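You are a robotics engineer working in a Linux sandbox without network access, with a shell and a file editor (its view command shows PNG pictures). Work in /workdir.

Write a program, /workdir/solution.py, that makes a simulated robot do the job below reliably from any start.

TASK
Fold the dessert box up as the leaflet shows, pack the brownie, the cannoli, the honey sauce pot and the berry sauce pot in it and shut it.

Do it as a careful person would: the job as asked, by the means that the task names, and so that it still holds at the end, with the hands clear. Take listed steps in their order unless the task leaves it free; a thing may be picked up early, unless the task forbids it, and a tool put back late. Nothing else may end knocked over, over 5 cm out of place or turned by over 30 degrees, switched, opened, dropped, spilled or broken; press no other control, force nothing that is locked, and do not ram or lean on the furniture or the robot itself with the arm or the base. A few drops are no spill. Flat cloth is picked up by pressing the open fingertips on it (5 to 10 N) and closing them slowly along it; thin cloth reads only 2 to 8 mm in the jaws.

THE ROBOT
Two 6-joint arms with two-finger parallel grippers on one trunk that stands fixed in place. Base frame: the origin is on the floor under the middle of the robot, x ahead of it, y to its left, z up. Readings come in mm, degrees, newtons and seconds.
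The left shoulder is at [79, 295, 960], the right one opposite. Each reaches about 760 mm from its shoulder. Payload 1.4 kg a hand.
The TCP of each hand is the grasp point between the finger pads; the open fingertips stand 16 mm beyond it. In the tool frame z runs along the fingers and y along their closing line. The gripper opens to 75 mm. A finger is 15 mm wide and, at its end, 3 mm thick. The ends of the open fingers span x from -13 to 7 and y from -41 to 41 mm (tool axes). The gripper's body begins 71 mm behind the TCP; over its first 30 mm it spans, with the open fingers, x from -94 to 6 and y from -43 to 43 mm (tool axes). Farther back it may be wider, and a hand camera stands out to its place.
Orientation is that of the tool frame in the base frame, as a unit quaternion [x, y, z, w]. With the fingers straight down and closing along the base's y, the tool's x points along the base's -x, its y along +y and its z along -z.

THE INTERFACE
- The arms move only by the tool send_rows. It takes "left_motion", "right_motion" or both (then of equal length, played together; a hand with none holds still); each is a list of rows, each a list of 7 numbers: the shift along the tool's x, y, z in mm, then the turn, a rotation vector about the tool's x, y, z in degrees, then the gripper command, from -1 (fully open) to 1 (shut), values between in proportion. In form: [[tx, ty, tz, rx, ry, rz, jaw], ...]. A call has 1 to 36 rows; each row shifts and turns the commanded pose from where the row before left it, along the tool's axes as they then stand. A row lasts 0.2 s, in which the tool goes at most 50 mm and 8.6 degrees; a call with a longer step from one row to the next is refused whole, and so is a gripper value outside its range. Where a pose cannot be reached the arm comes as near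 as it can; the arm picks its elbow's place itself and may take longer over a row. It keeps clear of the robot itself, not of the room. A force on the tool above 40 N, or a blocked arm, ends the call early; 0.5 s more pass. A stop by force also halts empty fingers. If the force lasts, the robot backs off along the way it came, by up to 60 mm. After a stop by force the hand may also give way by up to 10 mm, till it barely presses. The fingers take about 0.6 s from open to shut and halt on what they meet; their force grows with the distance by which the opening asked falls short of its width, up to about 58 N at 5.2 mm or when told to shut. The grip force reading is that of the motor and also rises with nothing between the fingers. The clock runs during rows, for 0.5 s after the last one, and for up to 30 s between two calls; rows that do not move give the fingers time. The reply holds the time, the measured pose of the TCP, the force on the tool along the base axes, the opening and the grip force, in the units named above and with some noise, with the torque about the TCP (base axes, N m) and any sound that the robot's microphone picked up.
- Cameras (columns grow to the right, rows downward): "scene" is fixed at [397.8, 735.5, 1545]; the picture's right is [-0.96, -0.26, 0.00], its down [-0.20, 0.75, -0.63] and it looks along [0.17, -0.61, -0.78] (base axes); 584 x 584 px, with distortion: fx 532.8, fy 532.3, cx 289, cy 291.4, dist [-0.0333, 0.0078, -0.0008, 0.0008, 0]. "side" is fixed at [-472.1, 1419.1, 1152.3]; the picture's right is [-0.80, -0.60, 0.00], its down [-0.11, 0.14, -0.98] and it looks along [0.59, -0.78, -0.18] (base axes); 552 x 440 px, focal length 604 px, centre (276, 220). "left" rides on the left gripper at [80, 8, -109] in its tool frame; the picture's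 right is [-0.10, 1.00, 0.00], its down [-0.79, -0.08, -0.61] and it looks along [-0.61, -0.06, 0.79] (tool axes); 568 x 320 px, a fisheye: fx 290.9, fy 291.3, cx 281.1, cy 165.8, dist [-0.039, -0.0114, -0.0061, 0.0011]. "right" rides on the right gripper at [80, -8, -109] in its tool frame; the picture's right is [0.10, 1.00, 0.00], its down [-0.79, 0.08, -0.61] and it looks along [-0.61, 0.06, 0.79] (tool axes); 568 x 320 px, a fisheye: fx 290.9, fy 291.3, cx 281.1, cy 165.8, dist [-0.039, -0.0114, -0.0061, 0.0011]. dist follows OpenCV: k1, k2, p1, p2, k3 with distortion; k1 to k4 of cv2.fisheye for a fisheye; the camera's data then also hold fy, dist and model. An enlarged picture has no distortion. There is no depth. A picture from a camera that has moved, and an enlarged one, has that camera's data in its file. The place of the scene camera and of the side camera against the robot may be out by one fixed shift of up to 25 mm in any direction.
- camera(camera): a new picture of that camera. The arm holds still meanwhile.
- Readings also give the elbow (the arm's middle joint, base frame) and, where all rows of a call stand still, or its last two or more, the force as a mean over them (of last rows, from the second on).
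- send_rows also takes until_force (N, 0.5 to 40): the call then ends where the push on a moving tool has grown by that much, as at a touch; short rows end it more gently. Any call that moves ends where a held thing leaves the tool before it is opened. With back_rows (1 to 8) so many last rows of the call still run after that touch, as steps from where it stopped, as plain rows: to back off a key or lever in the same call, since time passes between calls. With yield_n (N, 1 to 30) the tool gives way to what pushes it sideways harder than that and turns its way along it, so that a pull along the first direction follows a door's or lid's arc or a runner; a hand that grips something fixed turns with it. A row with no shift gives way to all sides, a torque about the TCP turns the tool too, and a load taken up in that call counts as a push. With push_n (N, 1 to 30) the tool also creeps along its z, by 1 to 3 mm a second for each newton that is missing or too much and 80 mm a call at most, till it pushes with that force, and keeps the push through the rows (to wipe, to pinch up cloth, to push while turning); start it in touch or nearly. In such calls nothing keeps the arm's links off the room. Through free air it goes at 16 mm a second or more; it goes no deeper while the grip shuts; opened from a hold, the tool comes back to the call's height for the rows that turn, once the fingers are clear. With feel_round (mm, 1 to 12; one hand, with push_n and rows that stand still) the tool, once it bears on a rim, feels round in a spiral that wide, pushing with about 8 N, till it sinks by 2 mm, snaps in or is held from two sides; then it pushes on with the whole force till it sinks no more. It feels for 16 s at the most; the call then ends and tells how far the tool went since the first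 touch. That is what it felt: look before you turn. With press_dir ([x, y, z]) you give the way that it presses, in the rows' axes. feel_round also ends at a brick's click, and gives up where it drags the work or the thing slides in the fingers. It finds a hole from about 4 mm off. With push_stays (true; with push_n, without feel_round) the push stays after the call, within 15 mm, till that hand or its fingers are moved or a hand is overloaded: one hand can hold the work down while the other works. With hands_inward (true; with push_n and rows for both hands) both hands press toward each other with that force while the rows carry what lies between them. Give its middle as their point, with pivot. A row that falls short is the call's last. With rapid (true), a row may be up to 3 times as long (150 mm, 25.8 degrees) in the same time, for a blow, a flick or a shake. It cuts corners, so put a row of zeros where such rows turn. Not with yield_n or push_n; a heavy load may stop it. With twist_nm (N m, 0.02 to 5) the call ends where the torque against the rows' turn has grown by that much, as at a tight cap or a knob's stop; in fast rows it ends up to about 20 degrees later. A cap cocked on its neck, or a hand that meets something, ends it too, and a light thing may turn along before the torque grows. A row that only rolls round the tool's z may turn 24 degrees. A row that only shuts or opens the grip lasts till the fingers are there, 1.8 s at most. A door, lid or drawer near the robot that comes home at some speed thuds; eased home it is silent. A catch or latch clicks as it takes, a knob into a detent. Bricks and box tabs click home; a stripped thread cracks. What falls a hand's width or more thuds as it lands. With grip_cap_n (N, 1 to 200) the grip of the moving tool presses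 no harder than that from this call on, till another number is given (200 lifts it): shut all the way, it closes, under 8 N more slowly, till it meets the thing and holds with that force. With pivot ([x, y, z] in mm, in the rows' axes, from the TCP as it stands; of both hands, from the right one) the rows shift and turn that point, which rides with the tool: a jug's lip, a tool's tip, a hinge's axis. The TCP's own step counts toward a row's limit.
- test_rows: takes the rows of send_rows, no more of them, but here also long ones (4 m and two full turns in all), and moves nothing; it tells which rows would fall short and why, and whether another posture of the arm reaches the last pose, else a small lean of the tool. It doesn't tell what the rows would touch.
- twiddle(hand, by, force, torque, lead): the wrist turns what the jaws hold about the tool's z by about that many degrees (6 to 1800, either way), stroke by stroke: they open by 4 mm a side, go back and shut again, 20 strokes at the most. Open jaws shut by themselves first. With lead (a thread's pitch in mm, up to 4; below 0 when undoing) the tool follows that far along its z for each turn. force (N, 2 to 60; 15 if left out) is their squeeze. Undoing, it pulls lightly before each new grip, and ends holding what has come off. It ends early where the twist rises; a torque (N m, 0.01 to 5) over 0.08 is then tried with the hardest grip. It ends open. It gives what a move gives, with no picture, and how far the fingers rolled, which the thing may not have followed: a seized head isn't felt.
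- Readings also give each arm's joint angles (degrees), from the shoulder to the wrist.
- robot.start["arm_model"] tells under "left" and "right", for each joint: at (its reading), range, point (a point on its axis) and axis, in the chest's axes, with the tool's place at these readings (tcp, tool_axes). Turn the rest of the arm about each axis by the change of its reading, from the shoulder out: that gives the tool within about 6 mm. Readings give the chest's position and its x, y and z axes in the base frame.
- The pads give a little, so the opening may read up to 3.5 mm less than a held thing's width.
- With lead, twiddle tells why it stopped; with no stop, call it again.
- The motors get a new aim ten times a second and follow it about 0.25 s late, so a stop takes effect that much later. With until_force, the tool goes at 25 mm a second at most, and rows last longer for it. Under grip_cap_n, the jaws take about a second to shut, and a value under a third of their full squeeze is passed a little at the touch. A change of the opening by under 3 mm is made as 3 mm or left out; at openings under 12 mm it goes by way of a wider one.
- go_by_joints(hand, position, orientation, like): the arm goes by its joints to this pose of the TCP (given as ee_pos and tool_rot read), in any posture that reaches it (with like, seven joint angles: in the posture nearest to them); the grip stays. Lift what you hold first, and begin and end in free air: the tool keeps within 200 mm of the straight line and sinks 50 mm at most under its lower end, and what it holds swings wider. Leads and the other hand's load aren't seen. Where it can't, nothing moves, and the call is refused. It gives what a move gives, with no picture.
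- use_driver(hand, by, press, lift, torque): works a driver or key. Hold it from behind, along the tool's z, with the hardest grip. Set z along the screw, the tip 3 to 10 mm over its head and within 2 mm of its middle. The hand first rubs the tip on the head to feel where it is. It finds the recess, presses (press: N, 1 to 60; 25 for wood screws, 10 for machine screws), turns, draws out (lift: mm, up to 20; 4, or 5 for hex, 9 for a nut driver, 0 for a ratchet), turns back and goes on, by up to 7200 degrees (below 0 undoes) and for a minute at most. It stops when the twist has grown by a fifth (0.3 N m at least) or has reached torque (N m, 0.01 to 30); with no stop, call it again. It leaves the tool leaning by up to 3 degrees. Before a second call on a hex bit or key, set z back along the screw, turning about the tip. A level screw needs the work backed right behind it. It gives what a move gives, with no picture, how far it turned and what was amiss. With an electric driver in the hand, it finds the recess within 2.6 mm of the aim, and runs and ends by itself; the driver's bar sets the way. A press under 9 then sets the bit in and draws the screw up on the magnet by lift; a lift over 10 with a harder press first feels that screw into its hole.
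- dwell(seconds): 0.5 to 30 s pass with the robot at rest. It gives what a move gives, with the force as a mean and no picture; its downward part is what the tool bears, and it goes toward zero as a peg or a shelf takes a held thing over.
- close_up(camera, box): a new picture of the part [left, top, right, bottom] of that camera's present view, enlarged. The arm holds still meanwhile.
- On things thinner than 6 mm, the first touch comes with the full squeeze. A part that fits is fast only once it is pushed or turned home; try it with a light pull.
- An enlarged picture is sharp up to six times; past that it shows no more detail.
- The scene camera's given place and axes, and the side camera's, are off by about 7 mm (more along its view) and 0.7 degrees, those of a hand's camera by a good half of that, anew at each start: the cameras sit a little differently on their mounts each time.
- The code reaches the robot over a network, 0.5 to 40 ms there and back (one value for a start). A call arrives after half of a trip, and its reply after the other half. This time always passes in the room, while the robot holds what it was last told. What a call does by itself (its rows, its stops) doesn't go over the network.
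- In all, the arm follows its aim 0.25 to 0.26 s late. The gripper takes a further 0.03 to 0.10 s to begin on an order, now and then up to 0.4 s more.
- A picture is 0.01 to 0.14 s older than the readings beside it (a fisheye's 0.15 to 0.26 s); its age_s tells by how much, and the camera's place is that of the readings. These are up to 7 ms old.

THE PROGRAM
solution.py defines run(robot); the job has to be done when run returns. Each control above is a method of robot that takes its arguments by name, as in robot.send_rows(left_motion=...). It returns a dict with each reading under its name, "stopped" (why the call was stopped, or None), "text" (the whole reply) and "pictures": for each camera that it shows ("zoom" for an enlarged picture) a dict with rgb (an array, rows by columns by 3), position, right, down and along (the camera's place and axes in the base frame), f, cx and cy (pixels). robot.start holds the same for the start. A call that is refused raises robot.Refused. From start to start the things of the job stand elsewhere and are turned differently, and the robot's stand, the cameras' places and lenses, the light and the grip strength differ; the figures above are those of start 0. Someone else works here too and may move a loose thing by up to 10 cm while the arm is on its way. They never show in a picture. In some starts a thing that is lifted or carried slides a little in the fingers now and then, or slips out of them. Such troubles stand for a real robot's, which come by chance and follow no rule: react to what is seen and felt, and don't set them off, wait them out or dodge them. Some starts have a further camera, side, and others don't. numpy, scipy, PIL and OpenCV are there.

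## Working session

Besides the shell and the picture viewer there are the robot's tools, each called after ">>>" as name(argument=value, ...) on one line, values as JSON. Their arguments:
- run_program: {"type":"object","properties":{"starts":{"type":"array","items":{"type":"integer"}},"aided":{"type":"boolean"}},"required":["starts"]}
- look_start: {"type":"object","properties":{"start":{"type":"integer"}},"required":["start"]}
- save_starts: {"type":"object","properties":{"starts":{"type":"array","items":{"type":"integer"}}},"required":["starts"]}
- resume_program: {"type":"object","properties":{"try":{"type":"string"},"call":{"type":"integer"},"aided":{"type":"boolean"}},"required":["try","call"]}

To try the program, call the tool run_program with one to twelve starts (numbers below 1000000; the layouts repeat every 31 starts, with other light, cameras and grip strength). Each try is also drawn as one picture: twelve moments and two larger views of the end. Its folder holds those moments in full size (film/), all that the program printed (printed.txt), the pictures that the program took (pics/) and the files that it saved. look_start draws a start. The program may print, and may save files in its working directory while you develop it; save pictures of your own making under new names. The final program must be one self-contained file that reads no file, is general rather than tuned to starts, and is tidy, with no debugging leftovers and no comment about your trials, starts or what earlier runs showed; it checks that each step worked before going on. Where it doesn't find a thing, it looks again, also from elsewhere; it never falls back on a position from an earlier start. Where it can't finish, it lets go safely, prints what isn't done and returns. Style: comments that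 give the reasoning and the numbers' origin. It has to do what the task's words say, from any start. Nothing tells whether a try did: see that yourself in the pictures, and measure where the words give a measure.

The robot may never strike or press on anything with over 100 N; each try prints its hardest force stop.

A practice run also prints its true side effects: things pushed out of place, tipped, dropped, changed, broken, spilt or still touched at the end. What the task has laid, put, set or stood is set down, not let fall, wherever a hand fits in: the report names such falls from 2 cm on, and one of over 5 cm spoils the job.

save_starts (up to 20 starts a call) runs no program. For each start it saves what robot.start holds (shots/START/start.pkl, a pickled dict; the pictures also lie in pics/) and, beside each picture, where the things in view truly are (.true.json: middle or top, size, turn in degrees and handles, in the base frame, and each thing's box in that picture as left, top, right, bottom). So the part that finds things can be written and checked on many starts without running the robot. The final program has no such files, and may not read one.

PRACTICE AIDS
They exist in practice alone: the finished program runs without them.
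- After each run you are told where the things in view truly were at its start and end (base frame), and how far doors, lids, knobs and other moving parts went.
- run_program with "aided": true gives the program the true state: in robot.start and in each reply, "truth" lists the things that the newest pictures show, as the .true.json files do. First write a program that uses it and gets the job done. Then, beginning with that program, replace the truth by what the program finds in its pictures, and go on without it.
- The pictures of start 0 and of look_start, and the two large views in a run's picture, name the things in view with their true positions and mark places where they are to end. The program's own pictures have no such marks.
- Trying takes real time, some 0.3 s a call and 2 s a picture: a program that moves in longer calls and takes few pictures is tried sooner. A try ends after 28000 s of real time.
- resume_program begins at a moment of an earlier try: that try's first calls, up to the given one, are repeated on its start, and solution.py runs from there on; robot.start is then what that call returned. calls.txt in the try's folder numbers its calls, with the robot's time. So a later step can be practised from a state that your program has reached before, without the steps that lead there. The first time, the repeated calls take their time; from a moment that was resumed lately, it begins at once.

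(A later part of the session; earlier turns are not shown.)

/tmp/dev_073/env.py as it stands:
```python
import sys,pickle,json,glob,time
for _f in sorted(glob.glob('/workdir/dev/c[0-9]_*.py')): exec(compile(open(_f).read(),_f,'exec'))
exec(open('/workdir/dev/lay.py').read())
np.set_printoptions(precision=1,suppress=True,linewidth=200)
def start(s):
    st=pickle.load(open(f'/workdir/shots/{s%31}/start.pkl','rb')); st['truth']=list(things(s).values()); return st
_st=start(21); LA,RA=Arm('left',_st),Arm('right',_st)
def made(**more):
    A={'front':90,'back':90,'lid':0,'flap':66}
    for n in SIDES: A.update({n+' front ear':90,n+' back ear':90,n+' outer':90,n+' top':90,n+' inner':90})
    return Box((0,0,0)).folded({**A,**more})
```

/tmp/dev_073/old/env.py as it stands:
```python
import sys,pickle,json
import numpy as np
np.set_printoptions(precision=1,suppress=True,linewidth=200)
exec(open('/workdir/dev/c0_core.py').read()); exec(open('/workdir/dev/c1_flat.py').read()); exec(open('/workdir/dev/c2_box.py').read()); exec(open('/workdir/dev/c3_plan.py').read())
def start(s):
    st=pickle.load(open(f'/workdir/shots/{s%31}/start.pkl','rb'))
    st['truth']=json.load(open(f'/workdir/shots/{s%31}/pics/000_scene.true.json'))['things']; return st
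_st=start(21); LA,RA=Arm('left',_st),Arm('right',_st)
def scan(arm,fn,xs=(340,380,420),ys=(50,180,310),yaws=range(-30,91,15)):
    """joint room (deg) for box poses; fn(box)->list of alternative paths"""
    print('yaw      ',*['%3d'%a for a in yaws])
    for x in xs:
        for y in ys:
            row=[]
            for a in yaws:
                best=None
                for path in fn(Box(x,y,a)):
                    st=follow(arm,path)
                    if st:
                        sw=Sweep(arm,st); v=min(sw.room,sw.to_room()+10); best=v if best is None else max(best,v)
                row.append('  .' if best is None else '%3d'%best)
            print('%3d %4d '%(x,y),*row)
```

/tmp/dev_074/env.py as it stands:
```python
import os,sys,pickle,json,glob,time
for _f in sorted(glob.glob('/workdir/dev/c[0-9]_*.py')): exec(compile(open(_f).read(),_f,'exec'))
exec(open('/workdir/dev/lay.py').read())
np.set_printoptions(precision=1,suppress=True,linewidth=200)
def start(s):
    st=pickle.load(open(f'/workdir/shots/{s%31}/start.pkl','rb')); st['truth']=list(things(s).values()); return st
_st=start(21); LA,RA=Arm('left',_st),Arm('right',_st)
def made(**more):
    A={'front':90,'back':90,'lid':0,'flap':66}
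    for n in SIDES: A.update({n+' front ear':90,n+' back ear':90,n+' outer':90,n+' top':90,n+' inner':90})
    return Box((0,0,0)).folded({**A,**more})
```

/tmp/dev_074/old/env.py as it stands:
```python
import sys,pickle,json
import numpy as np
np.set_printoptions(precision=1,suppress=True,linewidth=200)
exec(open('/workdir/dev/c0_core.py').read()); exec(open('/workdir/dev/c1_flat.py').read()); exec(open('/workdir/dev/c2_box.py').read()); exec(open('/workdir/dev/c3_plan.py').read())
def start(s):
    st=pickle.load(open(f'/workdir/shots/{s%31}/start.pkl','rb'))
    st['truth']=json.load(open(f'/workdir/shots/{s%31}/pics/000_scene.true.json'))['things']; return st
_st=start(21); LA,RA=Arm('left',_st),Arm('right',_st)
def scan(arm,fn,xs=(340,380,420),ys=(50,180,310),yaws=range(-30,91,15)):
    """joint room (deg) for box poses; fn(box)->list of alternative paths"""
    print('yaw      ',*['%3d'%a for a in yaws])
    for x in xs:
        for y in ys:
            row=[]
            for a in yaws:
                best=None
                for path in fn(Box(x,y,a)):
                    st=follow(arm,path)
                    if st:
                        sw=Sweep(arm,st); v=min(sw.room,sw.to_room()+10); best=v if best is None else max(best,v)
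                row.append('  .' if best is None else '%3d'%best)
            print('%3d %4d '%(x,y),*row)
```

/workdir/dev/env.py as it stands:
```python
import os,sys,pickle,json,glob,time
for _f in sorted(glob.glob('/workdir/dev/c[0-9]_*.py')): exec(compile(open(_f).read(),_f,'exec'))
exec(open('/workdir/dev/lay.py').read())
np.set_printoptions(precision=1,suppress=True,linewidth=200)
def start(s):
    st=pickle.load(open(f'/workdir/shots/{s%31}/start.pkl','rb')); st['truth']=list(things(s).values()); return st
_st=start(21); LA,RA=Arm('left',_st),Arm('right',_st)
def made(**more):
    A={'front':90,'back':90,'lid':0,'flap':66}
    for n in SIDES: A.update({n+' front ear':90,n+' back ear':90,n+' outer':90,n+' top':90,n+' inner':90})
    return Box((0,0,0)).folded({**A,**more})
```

```bash
cd /workdir; sed -n 220,330p dev/c4_paths.py; cat dev/c4_wares.py; cat dev/c5_see.py
```

```text
        return box.pose(p, leaning(*option), 0, None, rot(-Y, angle) @ ((0.6 if loose else 1) * force * X))
    now = max(box.angles['lid'] + box.angles['back'] - 90, 0)
    clear = drawn_back(at(now, 0, 25), 50)
    return [[clear], [at(now, 0, 15)], [at(0), at(-16, 3.5)], [at(-30, 4)], [at(-32, 4)], [at(-18, 1), at(-8, 0, 15), clear]]


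def wing_parts(box, arm, option):
    """The near finger brings a wing round to the front, and the jaws pinch it flat on the lid: it
    comes to rest at about 102. At first the hand turns with the wing and pushes its edge with the
    finger's back; on a shorter lever the lid would fold instead. The lid is held forward in the
    pinch, which takes out its backward lean."""
    side, name, (tilt, most) = arm.side, arm.name + ' wing', option

    def at(wing, lid, turned, force=0.0, depth=30, height=58, gap=66, off=4, back=91, jaw=None):
        bent, turned = box.folded({name: wing, 'lid': lid, 'back': back}), min(turned, most)
        off += (54 - depth) * max(sin(turned + 13 - wing), 0)       # the finger's back tapers by 13 degrees
        p = box.local(bent.on(name, [128 + height, side * (92 + depth), -off]))
        R = rot(Z, side * turned) @ rot(X, -side * tilt) @ astride(-X, 0, -side)
        normal = bent.folded({name: wing - 12}).frame(name)[0] @ Z      # a little outwards, or the tip slides to the crease
        return box.pose(p, R, gap, -X, force * (box.R.T @ normal), jaw)
    now, lid = min(box.angles[name], 0), box.angles['lid']
    rest, held = 0.75 * lid, np.clip(-lid, 0, 12)
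    behind = at(now, lid, 15, off=28, back=box.angles['back'] - 3)
    return [[drawn_back(behind, 62)], [behind], [at(now, lid, 15, 1), at(22, lid + 2, 20, 2.2)], [at(45, lid + 2, 40, 3)],
            [at(62, lid + 2, 45, 4.5, 33)], [at(76, lid + 2, 45, 6.5, 36, 60)], [at(88, lid + 2, 45, 6.5, 37, 60)],
            [at(100, lid + 2, 30, 6.5, 38, 60)], [at(110, lid + 1, 10, 6, 38, 60, 60, 3)],
            [at(118, rest - 2, 0, 5, 36, 55, 44, 1), at(135, rest - 2, 0, 3, 33, 52, 32, 0)],
            [at(155, rest, 0, 1, 27, 48, 20, 0), at(178, rest, 0, 0, 24, 46, 6, 0, jaw=0)],
            [at(178, held, 0, -0.4 * held, 24, 46, 6, 0, jaw=0)],
            [at(150, 0, 0, 0, 27, 46, 45, 0), at(120, 0, 0, 0, 30, 46, 65, 0), at(100, 0, 0, 0, 34, 46, 70, 8),
             at(95, 0, 0, 0, 34, 46, 70, 55)]]


def on_flap(box, lid, flap, depth, off):
    """A point before the tuck flap's outer face, `depth` from its crease, in the box frame."""
    return box.local(box.folded({'lid': lid, 'flap': flap, 'back': 90}).on('flap', [254 + depth, 0, -off]))


def lower_parts(box, towards, firm=1.0):
    """A fingertip at the root of the tuck flap brings the lid down to 68 degrees; it rests at 38.
    It pushes mostly towards the lid's hinge, which keeps it from sliding and the box in place.
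    While that is mostly downwards, it may push `firm` times as hard."""
    def at(lid, flap, off=0, inward=0.0, onward=0.0):
        return box.pose(on_flap(box, lid, flap, 12, 4 + off), leaning(towards, 40), 0, None,
                        rot(-Y, lid + 8) @ [-onward, 0, -inward * np.interp(lid, [26, 60], [firm, 1])])
    lid, flap = box.angles['lid'], box.angles['flap']
    way = [(14, 74, 0, 7, 1.5), (26, 74, 0, 7, 2), (38, 74, 0, 6, 2), (50, 72, 0, 5, 2), (60, 72, 0, 4, 2), (68, 72, 0, 3.5, 2)]
    return [[at(lid, flap, 40)], [at(lid, flap, 14)],
            [at(lid, flap), at(lid + 1, flap, 0, 6)], [at(lid + 3, 70, 0, 7, 0.5)] + [at(*v) for v in way if v[0] > lid + 3],
            [at(60, 68, 0, 2, 1), at(48, 68, 0, 1, 0.5), at(42, 68, 8), at(35, 68, 30)]]


def back_stop(box, option, off=0, force=0.0, up=0):
    """The shut fingers stand behind the back wall, touching it at its middle."""
    R, balls = leaning(*option), hand_balls(0, -1)
    centres = np.array([65.4, 0, 42]) + balls[:, :3] @ R.T
    behind_wall = (centres[:, 2] - balls[:, 3] / 2 < 66) & (centres[:, 1] > -104)
    depth = np.where(behind_wall, 65.4 + balls[:, 3] - centres[:, 0], -99)
    first = depth.argmax()
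    return box.pose([65.4 + depth[first] + off, -centres[first, 1] - 5, 42 + up], R, 0, None, -force * X)


def shut_parts(box, option):
    """The near pad folds the tuck flap under to 115 degrees, leads it in behind the front wall,
    and the far fingertip presses the lid home. The jaws open bit by bit as that takes over. At the
    end the hand rises clear of a lid that may spring up again."""
    def hand(tilt):
        return rot(-Y, tilt) @ rot(X, option[1]) @ astride(-X, 0, option[0])

    def at(lid, flap, inward=0.0, onward=0.0, off=0, tilt=30):
        return box.pose(on_flap(box, lid, flap, 40, off), hand(tilt), 55, -X, rot(-Y, lid + 17) @ [-onward, 0, -inward])

    def top(lid, force, tilt=10, gap=75, up=0):
        return box.pose(np.array([64, 0, 65.4 + up]) + rot(-Y, lid) @ [3, 0, 75], hand(tilt), gap, X, -force * Z)
    lid, flap = min(box.angles['lid'], 57), box.angles['flap']
    return [[at(lid, flap, off=55)], [at(lid, flap, off=16)], [at(lid, flap), at(lid, 80, 2.5)], [at(lid + 2, 98, 5)],
            [at(lid + 4, 115, 8)], [at(lid + 6, 115, 8, 0.5)], [at(max(lid + 6, 56), 115, 8, 1)], [at(63, 115, 8, 1.5)],
            [at(69, 112, 7.5, 2, tilt=27)], [top(73, 8, 17, 60), top(76, 8, 10, 67), top(80, 8, 8)], [top(90, 14)],
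            [top(90, 0), top(90, 0, up=60), top(90, 0, up=135)]]


# ---------------------------------------------------------------- the things to pack

BOARD = 12      # height of the board that the things stand on
# Length, width and height; the jaws' gap and squeeze (soft food dents from 7 N); the place in the box,
# clear of where the wings and the tuck flap come down; and the likeness that other things do not reach.
Ware = namedtuple('Ware', 'length width height gap squeeze slot likeness')
WARES = {'brownie': Ware(50, 46, 20, 70, 4, (30, 36), 0.45),
         'cannoli': Ware(86, 27, 22, 46, 4, (32, -36), 0.62),
         'honey sauce pot': Ware(44, 44, 21, 70, 6, (-29, 35), 0.72),
         'berry sauce pot': Ware(44, 44, 21, 70, 6, (-29, -35), 0.6)}


def ware_balls(name, foot, heading):
    ware = WARES[name]
    half = (ware.length - ware.width) / 2 * rot(Z, heading)[:, 0]
    return np.array([(*foot + 11 * Z + k * half, ware.width / 2) for k in (-1, 0, 1)])


def clasp(foot, heading, tilt, lean, gap):
    """The fingers on both sides of a thing, their tips 5 to 8 mm above what it stands on. They
    are tilted towards `heading`, across which they close, and lean to the left of it."""
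    R = rot(Z, heading) @ rot(X, lean) @ leaning(0, tilt)
    return foot + (11.5 if lean else 13) * Z + 6.5 * R[:, 2], R, gap, NO_FORCE


def pack_path(box, name, tilt, gap, turned):
    """In over the front wall and down to the thing's place. The hand's body is 100 mm deep, so it
    is tilted to stay off the lid; `turned` to the left, it reaches farther. The cannoli comes down
    midway between the brownie and the wall."""
    x, y = WARES[name].slot
    if name == 'cannoli':
        way = [(0, y - 5, 74), (22, y - 5, 34), (x, y - 5, 9), (x, y, 0)]
        return [clasp(box(np.add(p, CARD * Z)), box.place[2] + 90, tilt, -20, gap) for p in way]
    x += turned / 5 * (x < 0)       # which swings a finger towards the front wall
    way = ([(-5, 74, 36), (20, 34, 36), (x, 9, 36), (x, 0, 36)] if x > 0 else
           [(x + 4, 74, 26), (x + 2, 40, 21), (x, 9, 17), (x, 0, 17)])
    return [clasp(box([x, y, CARD + z]), box.place[2] + turned, tilt, 0, gap) for x, z, tilt in way]


def ramp(value, low, high):
    return np.clip((value - low) / (high - low), 0, 1)


def ware_colours(name, colour, parting):
    """How well each spot of a map suits this thing (0 to 1), and how well the ground round it: the
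    brown board or the table. Colours count against the board's, which takes out the camera's cast.
    The pots' lids may glare nearly white; the brownie differs from the board only by its sugar."""
    level = np.log(colour + 5, dtype=np.float32)
    warm = parting - tint(colour)
    board = (warm > 0.4) & (warm < 1.3) & (np.abs(level @ [0.5, -1, 0.5] - 0.03) < 0.13) & (colour[..., 1] > 25)
    around = cv2.blur(np.dstack([level, np.ones_like(level[..., 0])]) * board[..., None], (81, 81))
    red, green, blue = np.moveaxis(level - around[..., :3] / (around[..., 3:] + 1e-6), -1, 0)
    purple = (red + blue) / 2 - green
    if name == 'brownie':
        grain = np.sqrt(np.abs(cv2.cornerMinEigenVal(cv2.GaussianBlur(colour[..., 1], (0, 0), 0.8), 5)))
        suits = ramp(grain / np.percentile(np.r_[grain[board], 99], 35), 1.8, 3.5) * ramp(warm, 0.15, 0.3) * ramp(-np.abs(purple), -0.2, -0.1)
        suits *= ramp(-green, -0.6, -0.4) * ramp(green, -0.9, -0.6) * ramp(blue - green, -0.2, -0.08)
    elif name == 'berry sauce pot':
        suits = ramp(purple, -0.06, 0) * ramp(-warm, -0.45, -0.3) * np.maximum(ramp(green, 0.2, 0.4), ramp(purple, 0.1, 0.2))
    else:
        suits = np.maximum(ramp(green, 0.2, 0.4) * ramp(warm, 0.15, 0.3), ramp(green - blue, 0.12, 0.3)) * ramp(-purple, -0.08, 0)
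    return np.float32(suits), np.float32((board | sort_colours(colour, parting)[0]) * (1 - suits))


def find_ware(view, parting, name, middle, reach, headings=range(0, 180, 10)):
    """Where within reach of a point the thing's top is best filled by its looks and has bare ground
    round it. Gives how well (0 to 1), its foot, and the heading of its long side."""
    ware, cell, best = WARES[name], 1 if reach < 20 else 2, (0, None, None)
    rise = ware.height / 2 if name == 'cannoli' else ware.height
    line = np.arange(-reach - 60, reach + 61, cell)
    grid = np.stack(np.broadcast_arrays(middle[0] + line[:, None], middle[1] + line, TABLE + BOARD + rise), -1)
    suits, ground = ware_colours(name, from_above(view, grid), parting)
    slant = (view.p - middle)[:2] / (view.p[2] - grid[0, 0, 2])        # the foot shows shifted towards the camera

    def filled(points):
        shape = np.zeros((2 * (70 // cell) + 1,) * 2, np.uint8)
        return cv2.fillConvexPoly(shape, cv2.convexHull(np.int32((points[:, ::-1] / cell + 70 // cell) * 16)), 1, shift=4)
    for heading in [0] if 'pot' in name else headings:
        if 'pot' in name:
            top = ware.width / 2 * np.array([(cos(a), sin(a)) for a in range(0, 360, 15)])
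        else:
            top = np.array(list(product((-0.5, 0.5), repeat=2))) * (ware.length, ware.width) @ rot(Z, heading)[:2, :2].T
        whole = filled(np.vstack([top, 0.9 * top + (2 * rise - ware.height + 3) * slant]))
        ring = cv2.dilate(whole, cv2.getStructuringElement(cv2.MORPH_ELLIPSE, (16 // cell + 1,) * 2)) - whole
        inner = slice(60 // cell, -60 // cell)
        fit = np.prod([cv2.filter2D(v, -1, np.float32(k / k.sum()))[inner, inner] for v, k in ((suits, filled(top)), (ground, ring))], 0)
        if fit.max() > best[0]:
            best = fit.max(), grid[inner, inner].reshape(-1, 3)[fit.argmax()] - rise * Z, heading
    score, foot, heading = best
    if score and cell > 1:
        return find_ware(view, parting, name, foot, 10, heading + np.arange(-10, 11, 2))
    if score:       # a thing that has slipped may stand on the table itself
        circle = foot + 40 * np.array([(cos(a), sin(a), 0) for a in range(0, 360, 15)])
        if sort_colours(from_above(view, circle[None]), parting)[0].mean() > 0.6:
            foot = foot - BOARD * np.r_[slant, 1]
    return score, foot, heading


# ---------------------------------------------------------------- looking

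class Looker(Planner):
    """Takes the pictures, and keeps the knowledge of the box up to date."""

    def __init__(self, robot):
        super().__init__(robot)
        self.fixed = {name: View(robot.start['pictures'][name]) for name in ('scene', 'side') if name in robot.start['pictures']}
        self.mounts = {}    # of each fixed camera: how its true place differs from the given one
        self.parting = {}   # of each camera: the tint between card and table
        self.locked = set()     # the side walls that have clicked home
        self.wares = {}     # of each thing seen: its foot and heading
        self.hints = []     # places where something looked like one of them

    def enlarged(self, name, middle, half):
        """A picture from a fixed camera of what lies within `half` of a point."""
        whole = self.fixed[name]
        pixel, size = whole.project(middle), np.array(whole.rgb.shape[1::-1])
        half = half * whole.f[0] / np.linalg.norm(middle - whole.p) * size / size[0]
        corners = np.r_[np.clip(pixel - half, 0, size - 40), np.clip(pixel + half, 40, size)]
        view = View(self.robot.close_up(camera=name, box=corners.tolist())['pictures']['zoom'])
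        if name in self.mounts:
            shift, W = self.mounts[name]
            view.p, view.R = view.p + shift, W @ view.R
        view.name = name
        return view

    def viewpoints(self, arm, count=6):
        """Postures, as unlike as can be, from which the hand's camera sees the blank."""
        rng, box = np.random.default_rng(0), self.box
        heading, options = azimuth(box.p - arm.points[0]), []
        for i in range(1200):
            if i >= 300 and len(options) >= 20:
                break
            more = max(i - 300, 0) / 900    # an arm that hardly reaches looks from farther off, and at the near side
            R = rot(Z, heading) @ turn([rng.uniform(-30, 30), rng.uniform(-40, 15), 0]) @ rot(Z, rng.uniform(-85, 85)) @ DOWN
            sight = R @ arm.mount[1][:, 2]
            point = box([rng.uniform(-40, 80), rng.uniform(-100, 100), 0]) - 90 * more * rot(Z, heading) @ X
            camera = point - sight * rng.uniform(260, 330 + 90 * more)
            p = camera - R @ arm.mount[0]
            if p[2] > TABLE + 90 and camera[2] > TABLE + 130 and 230 < p[0] < box.p[0] + 120 and sight[2] < -0.55:
                q = arm.solve(p, R, arm.goal)
                if q is not None and arm.room(q) > 8 and Sweep(arm, [(q, 75, NO_FORCE)]).to_room(None, 45) > 20:
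                    options.append(q)
        chosen = sorted(options, key=lambda q: np.abs(q - arm.goal).max())[:1]
        while len(chosen) < min(count, len(options)):
            chosen.append(max(options, key=lambda q: min(np.linalg.norm((q - c) * [1, 1, 1, 1, 1, 0.6]) for c in chosen)))
        return chosen

    def survey(self, arm, postures, views):
        """Add pictures of the blank from these postures to those by which the arm is calibrated."""
        while postures:
            q = postures.pop(int(np.argmin([np.abs(q - arm.goal).max() for q in postures])))
            self.swing(arm, [q], wait=2)
            view = self.look(arm)
            if fit_camera(view, self.box, (40, 25, 16, 8, 4, 3) if len(views) < 2 else (12, 6, 3)):
                views.append(view)
                calibrate(arm, views, self.box)
        self.swing(arm, [arm.solve(*parked(arm), arm.goal)])

    def look_round(self):
        """Find the blank, calibrate arms and cameras against it, and map the table."""
        for arm in self.arms:
            arm.errors = np.zeros(len(ERRORS))
        first = [self.look(arm) for arm in self.arms]
        self.move({arm: [parked(arm)] for arm in self.arms}, 240)
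        scene = View(self.robot.camera(camera='scene')['pictures']['scene'])
        self.box, self.mounts = find_blank(first + [scene]), {}
        if self.box is None:
            raise Failed('the blank is not in sight')
        # The right hand looks first and last; if the blank is moved meanwhile, its pictures disagree.
        views, postures = {arm: [] for arm in self.arms}, self.viewpoints(self.right)
        self.survey(self.right, postures[:3], views[self.right])
        self.survey(self.left, self.viewpoints(self.left), views[self.left])
        enlarged = [self.enlarged(name, self.box([90, 0, 0]), 330) for name in self.fixed]
        self.survey(self.right, postures[3:], views[self.right])
        if any(len(views[arm]) < 4 or calibrate(arm, views[arm], self.box) > 2.5 for arm in self.arms):
            raise Failed('the pictures of the blank disagree')
        # The first guess of the blank's place is some cm out, which both arms' errors have taken up.
        for _ in range(2):
            errors = np.mean([arm.errors for arm in self.arms], 0)
            xy = (self.box.p - MIDDLE - errors[6:9]) @ rot(Z, errors[11]) + MIDDLE
            self.box = Box((*xy[:2], self.box.place[2] - errors[11]))
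            for arm in self.arms:
                calibrate(arm, views[arm], self.box)
        seen = [view for arm in self.arms for view in views[arm]]
        for view in seen:
            view.p, view.R = camera_place(view, view.arm.errors)
        self.parting = {arm.name: np.median([view.parting for view in views[arm]]) for arm in self.arms}
        for view in enlarged:
            p, R = view.p, view.R
            if fit_camera(view, self.box, (50, 30, 16, 8, 4, 3), (15, 0.7)):
                self.mounts[view.name], self.parting[view.name] = (view.p - p, view.R @ R.T), view.parting
        if 'scene' in self.mounts:
            shift, W = self.mounts['scene']
            scene.p, scene.R, scene.parting = scene.p + shift, W @ scene.R, self.parting['scene']
            seen.append(scene)
        self.table = Table(np.any([sort_colours(from_above(view), view.parting)[0] for view in seen], 0), self.box)

    def watch(self, arm, point, distance, around=0, dip=48):
        """A picture of a point from this hand, from about that far round from the side of the arm's
        base and that steeply. The point comes to lie between the tips of the open fingers."""
        def path(option):
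            heading, down, roll = option
            sight = rot(Z, heading) @ rot(Y, down) @ X
            R = rot(sight, roll) @ leaning(heading, 57 - down)
            return [(point - distance * sight - R @ arm.mount[0], R, 75, NO_FORCE)]
        heading = azimuth(point - arm.points[0]) + around
        options = [(abs(a) / 8 + abs(d) / 5 + abs(roll) / 15, (heading + a, dip + d, roll))
                   for a in (0, -20, 20, -40, 40) for d in (0, 12, 24) for roll in (0, -30, 30)]
        plan = self.choose(arm, options, path, resting(self.other(arm)), [self.box])
        if plan.score < 0:
            return None
        self.travel(arm, path(plan.option)[0], wait=2)
        return self.look(arm)

    def evidence(self, view):
        balls = [arm_balls(arm, arm.q, arm.width) for arm in self.arms]
        return Evidence(view, self.parting[view.name], [np.concatenate(part) for part in zip(*balls)])

    def sense(self, moved=(), stay=False):
        """Fit the box to the fixed cameras' pictures. While something is in doubt, a free hand goes
        to look as well, unless the hands must stay. A side flap goes by its outer wall's name."""
        believed, flaps = self.box, [name.replace('outer', part) for name in moved for part in ('top', 'inner')]
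        fixed = ['floor'] + [name for name in PANELS if name.split()[0] in self.locked and 'wing' not in name]
        fixed += ['front', 'back'] if self.locked else ['front'] if self.grip else []
        loose = [name for name, angle in believed.angles.items() if name not in fixed and (
            name in [*moved, *flaps] or abs(angle) > 3 or name in UPPER and believed.angles['back'] > 20)]
        free = sorted((arm for arm in self.arms if not (stay or self.busy(arm))), key=lambda arm: resting(arm).to_box(believed))
        from_hands = []
        for arm, around in [(arm, around) for around in (-25, 25) for arm in free][:2] + [(None, None)]:
            evidence = from_hands + [self.evidence(self.enlarged(name, self.box([20, 0, 60]), 240 if self.locked else 290))
                                     for name in self.mounts]
            self.box, leads = fit_box(evidence, believed, moved, loose)
            if agreement(evidence, self.box) < 0.47:     # a right fit has about 0.63, a wrong one 0.3
                self.box, leads = max((self.box, leads), fit_box(evidence, believed, moved, loose, 114),
                                      key=lambda fit: agreement(evidence, fit[0]))
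                leads['floor'] *= agreement(evidence, self.box) > 0.47
            doubtful = min(leads, key=leads.get)
            if leads[doubtful] > (3 if doubtful == 'floor' else 5) or not arm:
                break
            point = self.box.on(doubtful, EDGES[doubtful][0].mean(0))
            view = self.watch(arm, (point + self.box([0, 0, 60])) / 2, 350, around * arm.side)
            from_hands += [self.evidence(view)] if view else []
        if self.grip:
            self.grip.at = self.box.tip(self.grip.arm)[int(self.grip.wall == 'front')]

    def approach(self, arm, pose):
        """Travel to a pose by the box, and make sure that nobody has moved the box meanwhile."""
        self.travel(arm, pose)
        believed = self.box
        self.sense(stay=True)
        if np.linalg.norm(self.box.place - believed.place) > 15:
            raise Failed('the box has been moved')
        self.box = believed

    def spot(self, name, view, middle, reach):
        """Note where this thing shows in a picture. Where it is expected, a fainter likeness will do."""
        score, foot, heading = find_ware(view, self.parting[view.name], name, middle, reach)
        score = score and score / WARES[name].likeness * (self.box.distance(foot[None], ['floor'])[0] > 15)
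        if score > (0.7 if reach < 40 else 1):
            self.wares[name] = foot, heading
            return True
        self.hints += [foot] if score > 0.65 else []

    def find(self, names):
        """Find these things in the right arm's reach: by the scene camera, then by looking round with
        that hand. It looks first at faint likenesses, as part of a thing may have been hidden."""
        arm, area = self.right, np.array([470, -200, TABLE])
        for side in self.arms:
            self.park(side)
        view = self.enlarged('scene', area, 330) if 'scene' in self.mounts else None
        found, tried, self.hints = set(), [], []

        def apart(places, others):
            return [p for p in places if all(np.linalg.norm(p - other) > 35 for other in others)]
        for _ in range(12):
            found |= {name for name in names - found if view and self.spot(name, view, area, 330)}
            if found == names:
                return
            places = [np.mean([foot for foot, _ in self.wares.values()] or [area], 0)]
            places += apart(self.hints, [self.wares[name][0] for name in found])
            places += [area + (*v, 0) for v in ((0, 0), (150, 0), (0, 160), (0, -160), (-110, 0), (150, -130))]
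            places = apart(places, tried)
            if places:
                tried.append(places[0])
            view = places and self.watch(arm, places[0], 330, (0, 30, -30)[len(self.places) % 3], 62)
        raise Failed('not in sight: ' + ', '.join(names - found))
```

```bash
cd /workdir; cat dev/wings3.py; python3 dev/wings3.py 075 | head -150
```

```text
exec(open('/workdir/dev/env.py').read())
for run in sys.argv[1:]:
  for d in sorted(glob.glob('/workdir/runs/%03d_start*'%int(run))):
    s=int(d.split('start')[1])
    if not os.path.exists(d+'/log.pkl'): continue
    L=pickle.load(open(d+'/log.pkl','rb')); sp=glob.glob('/workdir/dev/ck/%s_*.pkl'%s); st=pickle.load(open(sp[0],'rb'))['start'] if sp else start(s)
    A={n:Arm(n,st) for n in SIDES}; groups=[]
    for e in L:
        if e['where'][0][0]=='urge':
            if not groups or e['n']-groups[-1][-1]['n']>1: groups.append([])
            groups[-1].append(e)
    count={}
    for g in groups:
        n=max(SIDES,key=lambda n:g[0]['arms'][n][2]); arm=A[n]; count[n]=count.get(n,0)+1; o=''
        if count[n]>2 and s!=100: continue
        for e in g[:7]:
            t=e['box']; T=e['T']; box=Box((*(rot(Z,T[2])@(np.array([*t[:2],TABLE])-MIDDLE)+MIDDLE)[:2]+T[:2],t[3]+T[2])).folded(e['angles'])
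            arm.goal,arm.force,arm.gap,arm.errors=e['arms'][n]; arm.read(e['r']); R,tt=box.frame(n+' wing'); p=(box(box.tip(arm,-X))-tt)@R
            o+='|%3.0f L%3.0f d%2.0f h%2.0f o%2.0f f%.0f'%(e['angles'][n+' wing'],e['angles']['lid'],arm.side*p[1]-92,p[0]-128,-p[2],np.linalg.norm(arm.force[:3]))
        print('%3d'%s,n[0],count[n],o)
100 l 1 | 12 L -7 d31 h52 o-3 f2| 41 L -7 d33 h51 o-1 f2| 56 L -7 d35 h49 o-4 f3| 72 L -7 d38 h50 o-2 f5| 96 L -7 d44 h54 o 2 f5|110 L -4 d47 h58 o 2 f5|119 L -7 d46 h60 o-0 f4
100 r 1 | 29 L -4 d32 h49 o 5 f2| 53 L -4 d38 h47 o 2 f3| 66 L -4 d40 h48 o 2 f3| 92 L -4 d51 h53 o 3 f5| 46 L -4 d35 h57 o-49 f5| 46 L -4 d26 h66 o-51 f5| 46 L -4 d16 h66 o-45 f4
100 r 2 | 39 L -2 d40 h49 o 1 f2| 57 L -2 d45 h48 o 2 f2| 73 L -2 d48 h50 o 2 f3| 66 L -2 d54 h55 o-22 f5| 39 L -2 d33 h57 o-53 f5| 39 L -4 d26 h65 o-57 f5| 39 L -4 d17 h64 o-50 f5
100 r 3 | 40 L -2 d37 h49 o 1 f2| 62 L -2 d43 h49 o 2 f2| 73 L -2 d47 h50 o 2 f3| 39 L -2 d37 h56 o-48 f5| 38 L -2 d32 h61 o-56 f5| 38 L -4 d22 h63 o-58 f5| 38 L -4 d15 h63 o-51 f4
100 r 4 | 36 L -3 d37 h50 o 2 f2| 54 L -3 d40 h50 o 1 f2| 71 L -3 d44 h51 o 2 f3| 91 L -3 d53 h59 o 3 f5|100 L -3 d55 h59 o 3 f5|103 L -3 d49 h62 o 2 f5|111 L -7 d48 h62 o 1 f4
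120 l 1 | 13 L-12 d31 h52 o-4 f2| 41 L-12 d36 h50 o-5 f2| 57 L-12 d40 h49 o-8 f3| 60 L-12 d42 h50 o-9 f5| 86 L-12 d45 h49 o 1 f5|118 L -3 d48 h64 o 5 f5|125 L -5 d44 h66 o 2 f4
120 r 1 | 29 L -0 d37 h45 o 4 f2| 49 L -0 d40 h45 o 3 f2| 67 L -0 d42 h46 o 3 f3| 94 L -0 d54 h47 o 4 f5| 45 L -0 d35 h52 o-53 f5| 45 L -2 d27 h64 o-53 f5| 45 L -2 d16 h64 o-47 f5
120 r 2 | 45 L  1 d38 h49 o 4 f2| 58 L  1 d42 h48 o 4 f1| 77 L  1 d47 h49 o 4 f3| 46 L  1 d42 h58 o-43 f5| 46 L  1 d35 h66 o-53 f5| 46 L -1 d30 h67 o-50 f5| 46 L -1 d20 h67 o-45 f4
 93 l 1 | 12 L-13 d36 h52 o-6 f2| 46 L-13 d39 h51 o-1 f2| 60 L-13 d42 h54 o-4 f3| 68 L-13 d45 h53 o-2 f5| 95 L-13 d48 h51 o 7 f5|112 L -7 d48 h67 o 7 f5|117 L-10 d44 h65 o 5 f4
 93 r 1 | 16 L -6 d34 h48 o-3 f2| 50 L -6 d38 h46 o-1 f2| 61 L -6 d40 h46 o-2 f3| 91 L -6 d49 h51 o 4 f5|104 L -6 d57 h52 o 6 f5| 51 L -7 d32 h64 o-50 f5| 51 L -7 d21 h64 o-45 f5
 93 r 2 | 39 L -4 d36 h51 o-1 f2| 57 L -4 d40 h51 o 1 f2| 76 L -4 d45 h52 o 3 f3| 42 L -4 d41 h55 o-48 f5| 40 L -4 d32 h59 o-59 f5| 40 L -6 d25 h68 o-59 f5| 40 L -6 d15 h66 o-52 f4
 98 l 1 | 12 L-12 d33 h53 o-5 f2| 46 L-12 d35 h51 o-1 f2| 60 L-12 d39 h50 o-4 f3| 68 L-12 d42 h49 o-3 f5| 96 L-12 d45 h52 o 6 f5|114 L -6 d47 h62 o 5 f5|122 L -9 d43 h61 o 4 f4
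 98 r 1 | 25 L -5 d35 h48 o 2 f2| 54 L -5 d40 h46 o 1 f3| 62 L -5 d42 h45 o 1 f3| 89 L -5 d48 h51 o 4 f5|100 L -5 d54 h51 o 5 f5| 50 L -6 d30 h67 o-49 f5| 50 L -6 d20 h66 o-43 f4
 98 r 2 | 40 L -3 d35 h50 o 3 f2| 60 L -3 d40 h48 o 4 f2| 76 L -3 d44 h49 o 4 f3| 95 L -3 d54 h54 o 5 f5| 42 L -3 d33 h58 o-52 f5| 42 L -5 d25 h65 o-55 f5| 42 L -5 d15 h66 o-48 f4
 99 l 1 | 12 L-10 d32 h57 o 0 f2| 40 L-10 d34 h55 o-2 f2| 56 L-10 d37 h57 o-7 f3| 59 L-10 d40 h57 o-8 f5| 80 L-10 d41 h56 o-1 f5|112 L -2 d42 h62 o 3 f5|119 L -4 d37 h63 o 2 f4
 99 r 1 | 26 L -0 d33 h48 o 3 f2| 51 L -0 d35 h47 o 3 f3| 64 L -0 d36 h48 o 4 f3| 98 L -0 d48 h56 o 5 f5| 49 L -0 d31 h64 o-46 f5| 49 L -1 d26 h67 o-48 f5| 49 L -1 d16 h65 o-44 f4
 99 r 2 | 38 L -0 d32 h49 o 4 f2| 59 L -0 d36 h48 o 4 f2| 75 L -0 d41 h48 o 4 f3| 97 L -0 d51 h54 o 5 f5| 46 L -0 d32 h60 o-50 f5| 46 L -1 d25 h62 o-53 f5| 46 L -1 d16 h63 o-47 f4
```

```bash
cd /workdir; cat dev/dbg.py | head -120; grep -n "def missing" -A14 dev/c0_core.py; grep -n "def miss(" -A6 dev/c0_core.py; grep -n "wing" dev/c1_box.py; cat dev/lg.py
```

```text
# ================================================================ development harness
import pickle, os, time, glob, sys, traceback
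np.set_printoptions(precision=1, suppress=True, linewidth=200)
SH={'front wall':'F','back wall':'B','right front ear':'rfe','left front ear':'lfe','right back ear':'rbe','left back ear':'lbe','right outer wall':'rO','left outer wall':'lO','right wall top':'rT','left wall top':'lT','right inner wall':'rI','left inner wall':'lI','lid':'lid','tuck flap':'tuck','right lid wing':'rw','left lid wing':'lw'}
LONG={'F':'front','B':'back','lid':'lid','tuck':'flap'}
for n in ('left','right'): LONG.update({n[0]+k:n+' '+v for k,v in dict(fe='front ear',be='back ear',O='outer',T='top',I='inner',w='wing').items()})
SHORT={v:k for k,v in LONG.items()}
import builtins
def print(*a,**k):
    with open('my.txt','a') as f: builtins.print(*a,file=f)
def startno(): return int(re.findall(r'start(\d+)',os.getcwd())[-1])
def pack_view(v):
    d={k:x for k,x in v.__dict__.items() if k not in('smooth','arm','rgb') and not k.startswith('_')}; d['png']=cv2.imencode('.png',v.rgb)[1]
    if hasattr(v,'arm'): d['name']=v.arm.name
    return d
class Proxy:
    def __init__(s,robot): s.r=robot; s.n=0; s.start=robot.start; s.Refused=robot.Refused; s.things={}; s.angles={}; s.when={}; s.log=[]; s.t=robot.start.get('time_s',0); s.job=None; s.take(robot.start)
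    def take(s,r):
        for t in r.get('truth',[]):
            s.things[t['name']]=t
            if 'now' in t and t['name'][12:] in SH: k=LONG[SH[t['name'][12:]]]; s.angles[k]=t['now']; s.when[k]=s.n
    def __getattr__(s,k):
        f=getattr(s.r,k)
        def g(**kw):
            s.n+=1; r=f(**kw); s.take(r); s.t=r.get('time_s',s.t)
            if 'left_ee_pos' in r and s.job:
                fr=sys._getframe(1); names=[]
                while fr: names.append((fr.f_code.co_name,fr.f_lineno)); fr=fr.f_back
                where=[n for n in names if n[0] not in('send','move','swing','push','dwell','settle')][:2]; b=s.things.get('dessert box',{})
                s.log.append(dict(n=s.n,t=s.t,where=where,angles=dict(s.angles),box=(*b.get('centre',()),b.get('yaw',0)+90,b.get('tilt')),believed=s.job.box and s.job.box.place,T=s.job.T,
                    wares={k:(*s.things[k]['centre'],s.things[k]['yaw'],s.things[k].get('tilt')) for k in WARES if k in s.things},
                    r={k:v for k,v in r.items() if k not in('pictures','truth','text')},arms={a.name:(a.goal,a.force,a.gap,a.errors) for a in s.job.arms}))
                extra=[x for x in r['text'].split('\n') if x and not x.startswith(('left_','right_','chest','time_s','left joints','right joints','stops so far','truth'))]
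                if extra: print('  !!',s.n,where[0][0],*[e[:110] for e in extra])
            return r
        return g
class Lab(Job):
    TRUTH=True; DATA=True; STOP=None
    def __init__(s,robot):
        s.no=startno(); px=Proxy(robot); s.index=0; s.T=np.zeros(3); s.count=0; s.aided='truth' in robot.start
        if px.t>0.01:
            fs=[f for f in sorted(glob.glob('/workdir/dev/ck/%d_*.pkl'%s.no),key=os.path.getmtime) if abs(float(f.split('_')[-1][:-4])-px.t)<0.3]
            ck=pickle.load(open(fs[-1],'rb')); cur=px.start; px.start=ck.pop('start'); Job.__init__(s,px); s.reply=cur; px.n=ck.pop('n'); px.angles={**ck.pop('true_angles'),**px.angles}
            for a in s.arms: a.__dict__.update(ck.pop(a.name)); a.read(cur)
            s.box=Box(*ck.pop('box')); s.table=Table.__new__(Table); s.table.__dict__.update(ck.pop('table')); g=ck.pop('grip')
            if g: s.grip=Grip.__new__(Grip); s.grip.__dict__.update(g); s.grip.arm=getattr(s,g['arm'])
            s.__dict__.update(ck)
        else: Job.__init__(s,px)
        px.job=s
    def state(s):
        ck={k:v for k,v in s.__dict__.items() if k not in('robot','left','right','arms','reply','fixed','box','table','grip','aided','no') and not k.startswith('_')}
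        ck.update(n=s.robot.n,true_angles=s.robot.angles,box=(s.box.place,s.box.angles),table=s.table and s.table.__dict__,grip=s.grip and {**s.grip.__dict__,'arm':s.grip.arm.name},**{a.name:dict(a.__dict__) for a in s.arms})
        return ck
    def mark(s):
        s.dwell(0.5); os.makedirs('/workdir/dev/ck',exist_ok=True)
        pickle.dump({**s.state(),'start':s.robot.start},open('/workdir/dev/ck/%d_%d_%.1f.pkl'%(s.no,s.index,s.robot.t),'wb')); pickle.dump(s.robot.log,open('log.pkl','wb'))
        return 'call %d t%.0f'%(s.robot.n,s.robot.t)
    def ours(s,xy,yaw): return (*(rot(Z,s.T[2])@(np.array([*xy[:2],TABLE])-MIDDLE)+MIDDLE)[:2]+s.T[:2],yaw+s.T[2])
    def true_box(s):
        b=s.robot.things['dessert box']; return Box(s.ours(b['centre'],b['yaw']+90),{**s.box.angles,**{k:v for k,v in s.robot.angles.items() if s.robot.when.get(k,-9)>=s._n0}})
    def true_ware(s,name):
        t=s.robot.things[name]; x,y,yaw=s.ours(t['centre'],t['yaw']); return np.array([x,y,t['foot_top_z'][0]]),yaw
    def record(s,kind,views,**more):
        if not s.DATA: return
        st=s.state(); st.pop('table'); s.count+=1
        pickle.dump(dict(kind=kind,views=[pack_view(v) for v in views],state=st,things=dict(s.robot.things),age={k:s.robot.n-v for k,v in s.robot.when.items()},**more),open('see%03d.pkl'%s.count,'wb'))
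    def look_round(s):
        t=time.process_time(); Job.look_round(s)
        if s.aided:
            b=s.robot.things['dessert box']; s.T=np.array([0,0,s.box.place[2]-b['yaw']-90.]); s.T[:2]=s.box.place[:2]-s.ours(b['centre'],0)[:2]
        print('found',s.box.place,'T',s.T,'edge',s.table.edge,list(s.mounts),'cpu %.0f'%(time.process_time()-t))
        cv2.imwrite('table.png',np.uint8(np.clip(s.table.field*2+100,0,255))[::-1,::-1])
    def survey(s,arm,postures,views):
        Job.survey(s,arm,postures,views)
        if len(views)>3: s.record('survey',views)
    def evidence(s,view): s._views.append(view); return Job.evidence(s,view)
    def sense(s,moved=(),stay=False):
        s._n0=s.robot.n; prior=s.box; s._views=[]; t=time.process_time(); fits=[]; g=globals(); real=g['fit_box']
        def spy(*a): out=real(*a); fits.append((a,out)); return out
        g['fit_box']=spy
        try: Job.sense(s,moved,stay)
        finally: g['fit_box']=real
        (ev,_,_,loose,*wide),(_,leads)=fits[-1]; box=s.box; true=s.true_box() if s.aided else box; who=sys._getframe(1).f_code.co_name; fresh=lambda k:s.robot.when.get(k,-9)>=s.robot.n-len(s.mounts)
        s.box=prior; s.record('sense',[e.view for e in ev],creases=list(moved),loose=loose,true=(true.place,true.angles),got=(box.place,box.angles)); s.box=box
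        def bend(b,k): return b.angles[k]+(b.angles[k.replace('inner','top')] if 'inner' in k else 0)
        show=[k for k in PANELS if k!='floor' and 'top' not in k and (k.replace('inner','outer') in moved or abs(bend(box,k)-bend(prior,k))>9 or fresh(k) and abs(bend(true,k)-bend(box,k))>9)]
        err=box.place-true.place; off=box.place-prior.place
        if who!='approach' or show or np.abs(err).max()>4 or np.abs(off).max()>6:
            print(' ',s.count,who,'(%d,%d,%d)'%tuple(box.place),'off(%d,%d,%d)'%tuple(off.round()),'ERR(%d,%d,%d)'%tuple(err.round()) if np.abs(err*[1,1,2]).max()>4 else '',
              *['%s=%.0f%s'%(SHORT[k],bend(box,k),'[%.0f%s]'%(bend(true,k),'?'*(not fresh(k))) if abs(bend(true,k)-bend(box,k))>6 else '') for k in show],
              'h%d'%(len(ev)-len(s.mounts))*(len(ev)>len(s.mounts)),'WIDE'*len(wide),'lead%.0f'%min(leads.values())*bool(min(leads.values())<5),*([s.mark()] if who=='attempt' else []))
    def spot(s,name,view,middle,reach):
        res=[]; g=globals(); real=g['find_ware']
        def spy(*a): out=real(*a); res.append(out); return out
        g['find_ware']=spy
        try: ok=Job.spot(s,name,view,middle,reach)
        finally: g['find_ware']=real
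        sc,foot,yaw=res[-1]; true=s.true_ware(name) if s.aided and name in s.robot.things else (foot,yaw); m=90 if name=='brownie' else 180
        if getattr(s,'_last',None) is not view: s._last=view; s.record('find',[view],name=name,true={k:s.true_ware(k) for k in WARES if s.aided and k in s.robot.things})
        print('   spot',s.count,name[:5],view.name,'%.2f'%sc,'' if ok else 'NO',foot is not None and (foot-true[0]).round(),'' if 'pot' in name or foot is None else round((yaw-true[1]+m/2)%m-m/2))
        return ok
    def site(s,liked,rate):
        sc={}
        def r(b): v=rate(b); sc[tuple(b.place)]=v[0]; return v
        out=Job.site(s,liked,r)
        if np.abs(out[0]-s.box.place).max()>1: print('  site (%d,%d,%d) %.0f/%.0f n%d'%(*out[0],sc[tuple(out[0])],s.table.room_for(s.box.at(out[0])),len(sc)))
        return out
    def best(s,plan):
        if plan.score<0: print('  [%s %.0f]'%(sys._getframe(1).f_code.co_name,plan.score))
        return Job.best(s,plan)
def run(robot):
    job=LAB(robot); steps=list(job.steps())
    try:
        for job.index in range(job.index,len(steps)):
            name,step=steps[job.index]
            if job.STOP==name: return
            print('#',name,flush=True); step()
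        print('DONE'); job.finish()
179:    def missing(self):
180-        """The further force that would bring the fingertips from where they are to their goal."""
181-        p, _, P, A = self.true(self.goal)
182-        J = cross(A, p - P).T
183-        return np.linalg.solve(J / (1000 * STIFF) @ J.T + 0.3 * np.eye(3), p - self.pose()[0])
184-
185-    def solve(self, p, R, q, errors=None):
186-        """Joint readings that put the fingertips at (p, R), or None if out of range."""
187-        q = np.array(q, float)
188-        for _ in range(25):
189-            p0, R0, P, A = self.true(q, errors)
190-            miss = np.r_[p - p0, 200 * np.radians(rotvec(R @ R0.T))]
191-            if np.abs(miss).max() < 0.05:
192-                return q
193-            J = np.vstack([cross(A, p0 - P).T, 200 * A.T])
175:    def miss(self):
176-        """How far the fingertips are from their goal."""
177-        return np.linalg.norm(self.true(self.goal)[0] - self.pose()[0])
178-
179-    def missing(self):
180-        """The further force that would bring the fingertips from where they are to their goal."""
181-        p, _, P, A = self.true(self.goal)
25:            ('wing', 'lid', 92, [(133, 92), (139.6, 111.9), (151.5, 125.7), (185.1, 148), (226.7, 148), (249, 92)])):
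27:UPPER = ['lid', 'flap', 'left wing', 'right wing']
"""lg.py run start first last [l|r|lr] [finger dir e.g. -x]: per-call log in the true box frame"""
exec(open('/workdir/dev/env.py').read())
d=glob.glob('/workdir/runs/%03d_start%s'%(int(sys.argv[1]),sys.argv[2]))[0]; L=pickle.load(open(d+'/log.pkl','rb')); a,b=int(sys.argv[3]),int(sys.argv[4]); hands=sys.argv[5] if len(sys.argv)>5 else 'lr'
fin={'-x':-X,'x':X,'y':Y,'-y':-Y}.get(sys.argv[6]) if len(sys.argv)>6 else None
SHORT={'front':'F','back':'B','lid':'lid','flap':'tk'}
for n in SIDES: SHORT.update({n+' '+v:n[0]+k for k,v in dict(fe='front ear',be='back ear',O='outer',T='top',I='inner',w='wing').items()})
T=L[-1].get('T')
if T is None: T=np.array([float(v) for v in re.search(r'T \[(.*?)\]',open(d+'/printed.txt').read())[1].split()])
st=start(int(sys.argv[2])); sp=glob.glob('/workdir/dev/ck/%s_*.pkl'%sys.argv[2]); st=pickle.load(open(sp[0],'rb'))['start'] if sp else st
A={n:Arm(n,st) for n in SIDES}; prev={}; pb=None; I=lambda v:'('+','.join('%d'%round(x) for x in v)+')'
for e in L:
    if e['n']<a-1 or e['n']>b: continue
    t=e['box']; box=Box((*(rot(Z,T[2])@(np.array([*t[:2],TABLE])-MIDDLE)+MIDDLE)[:2]+T[:2],t[3]+T[2])); out='%d %.0f %s:%d '%(e['n'],e['t'],*e['where'][0])
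    for n,arm in A.items():
        if n[0] not in hands: continue
        arm.goal,arm.force,arm.gap,arm.errors=e['arms'][n]; arm.read(e['r']); g=arm.true(arm.goal)
        out+='%s%s e%s/%d f%s F%s w%.0f '%(n[0].upper(),I(box.tip(arm,fin)),I((arm.pose()[0]-g[0])@box.R),np.linalg.norm(rotvec(arm.pose()[1]@g[1].T)),I(arm.force[:3]@box.R),I(arm.felt@box.R),arm.width)
    cur='box%s%s'%(I(box.place),' t%s'%t[4] if t[4] else '')
    if cur!=pb: out+=cur
    pb=cur; out+=''.join(' %s=%.0f'%(SHORT[k],v) for k,v in e['angles'].items() if abs(v-prev.get(k,v))>1.5)
    for k,v in e['angles'].items():
        if abs(v-prev.get(k,1e9))>1.5: prev[k]=v
    if e['n']>=a: print(out)
```

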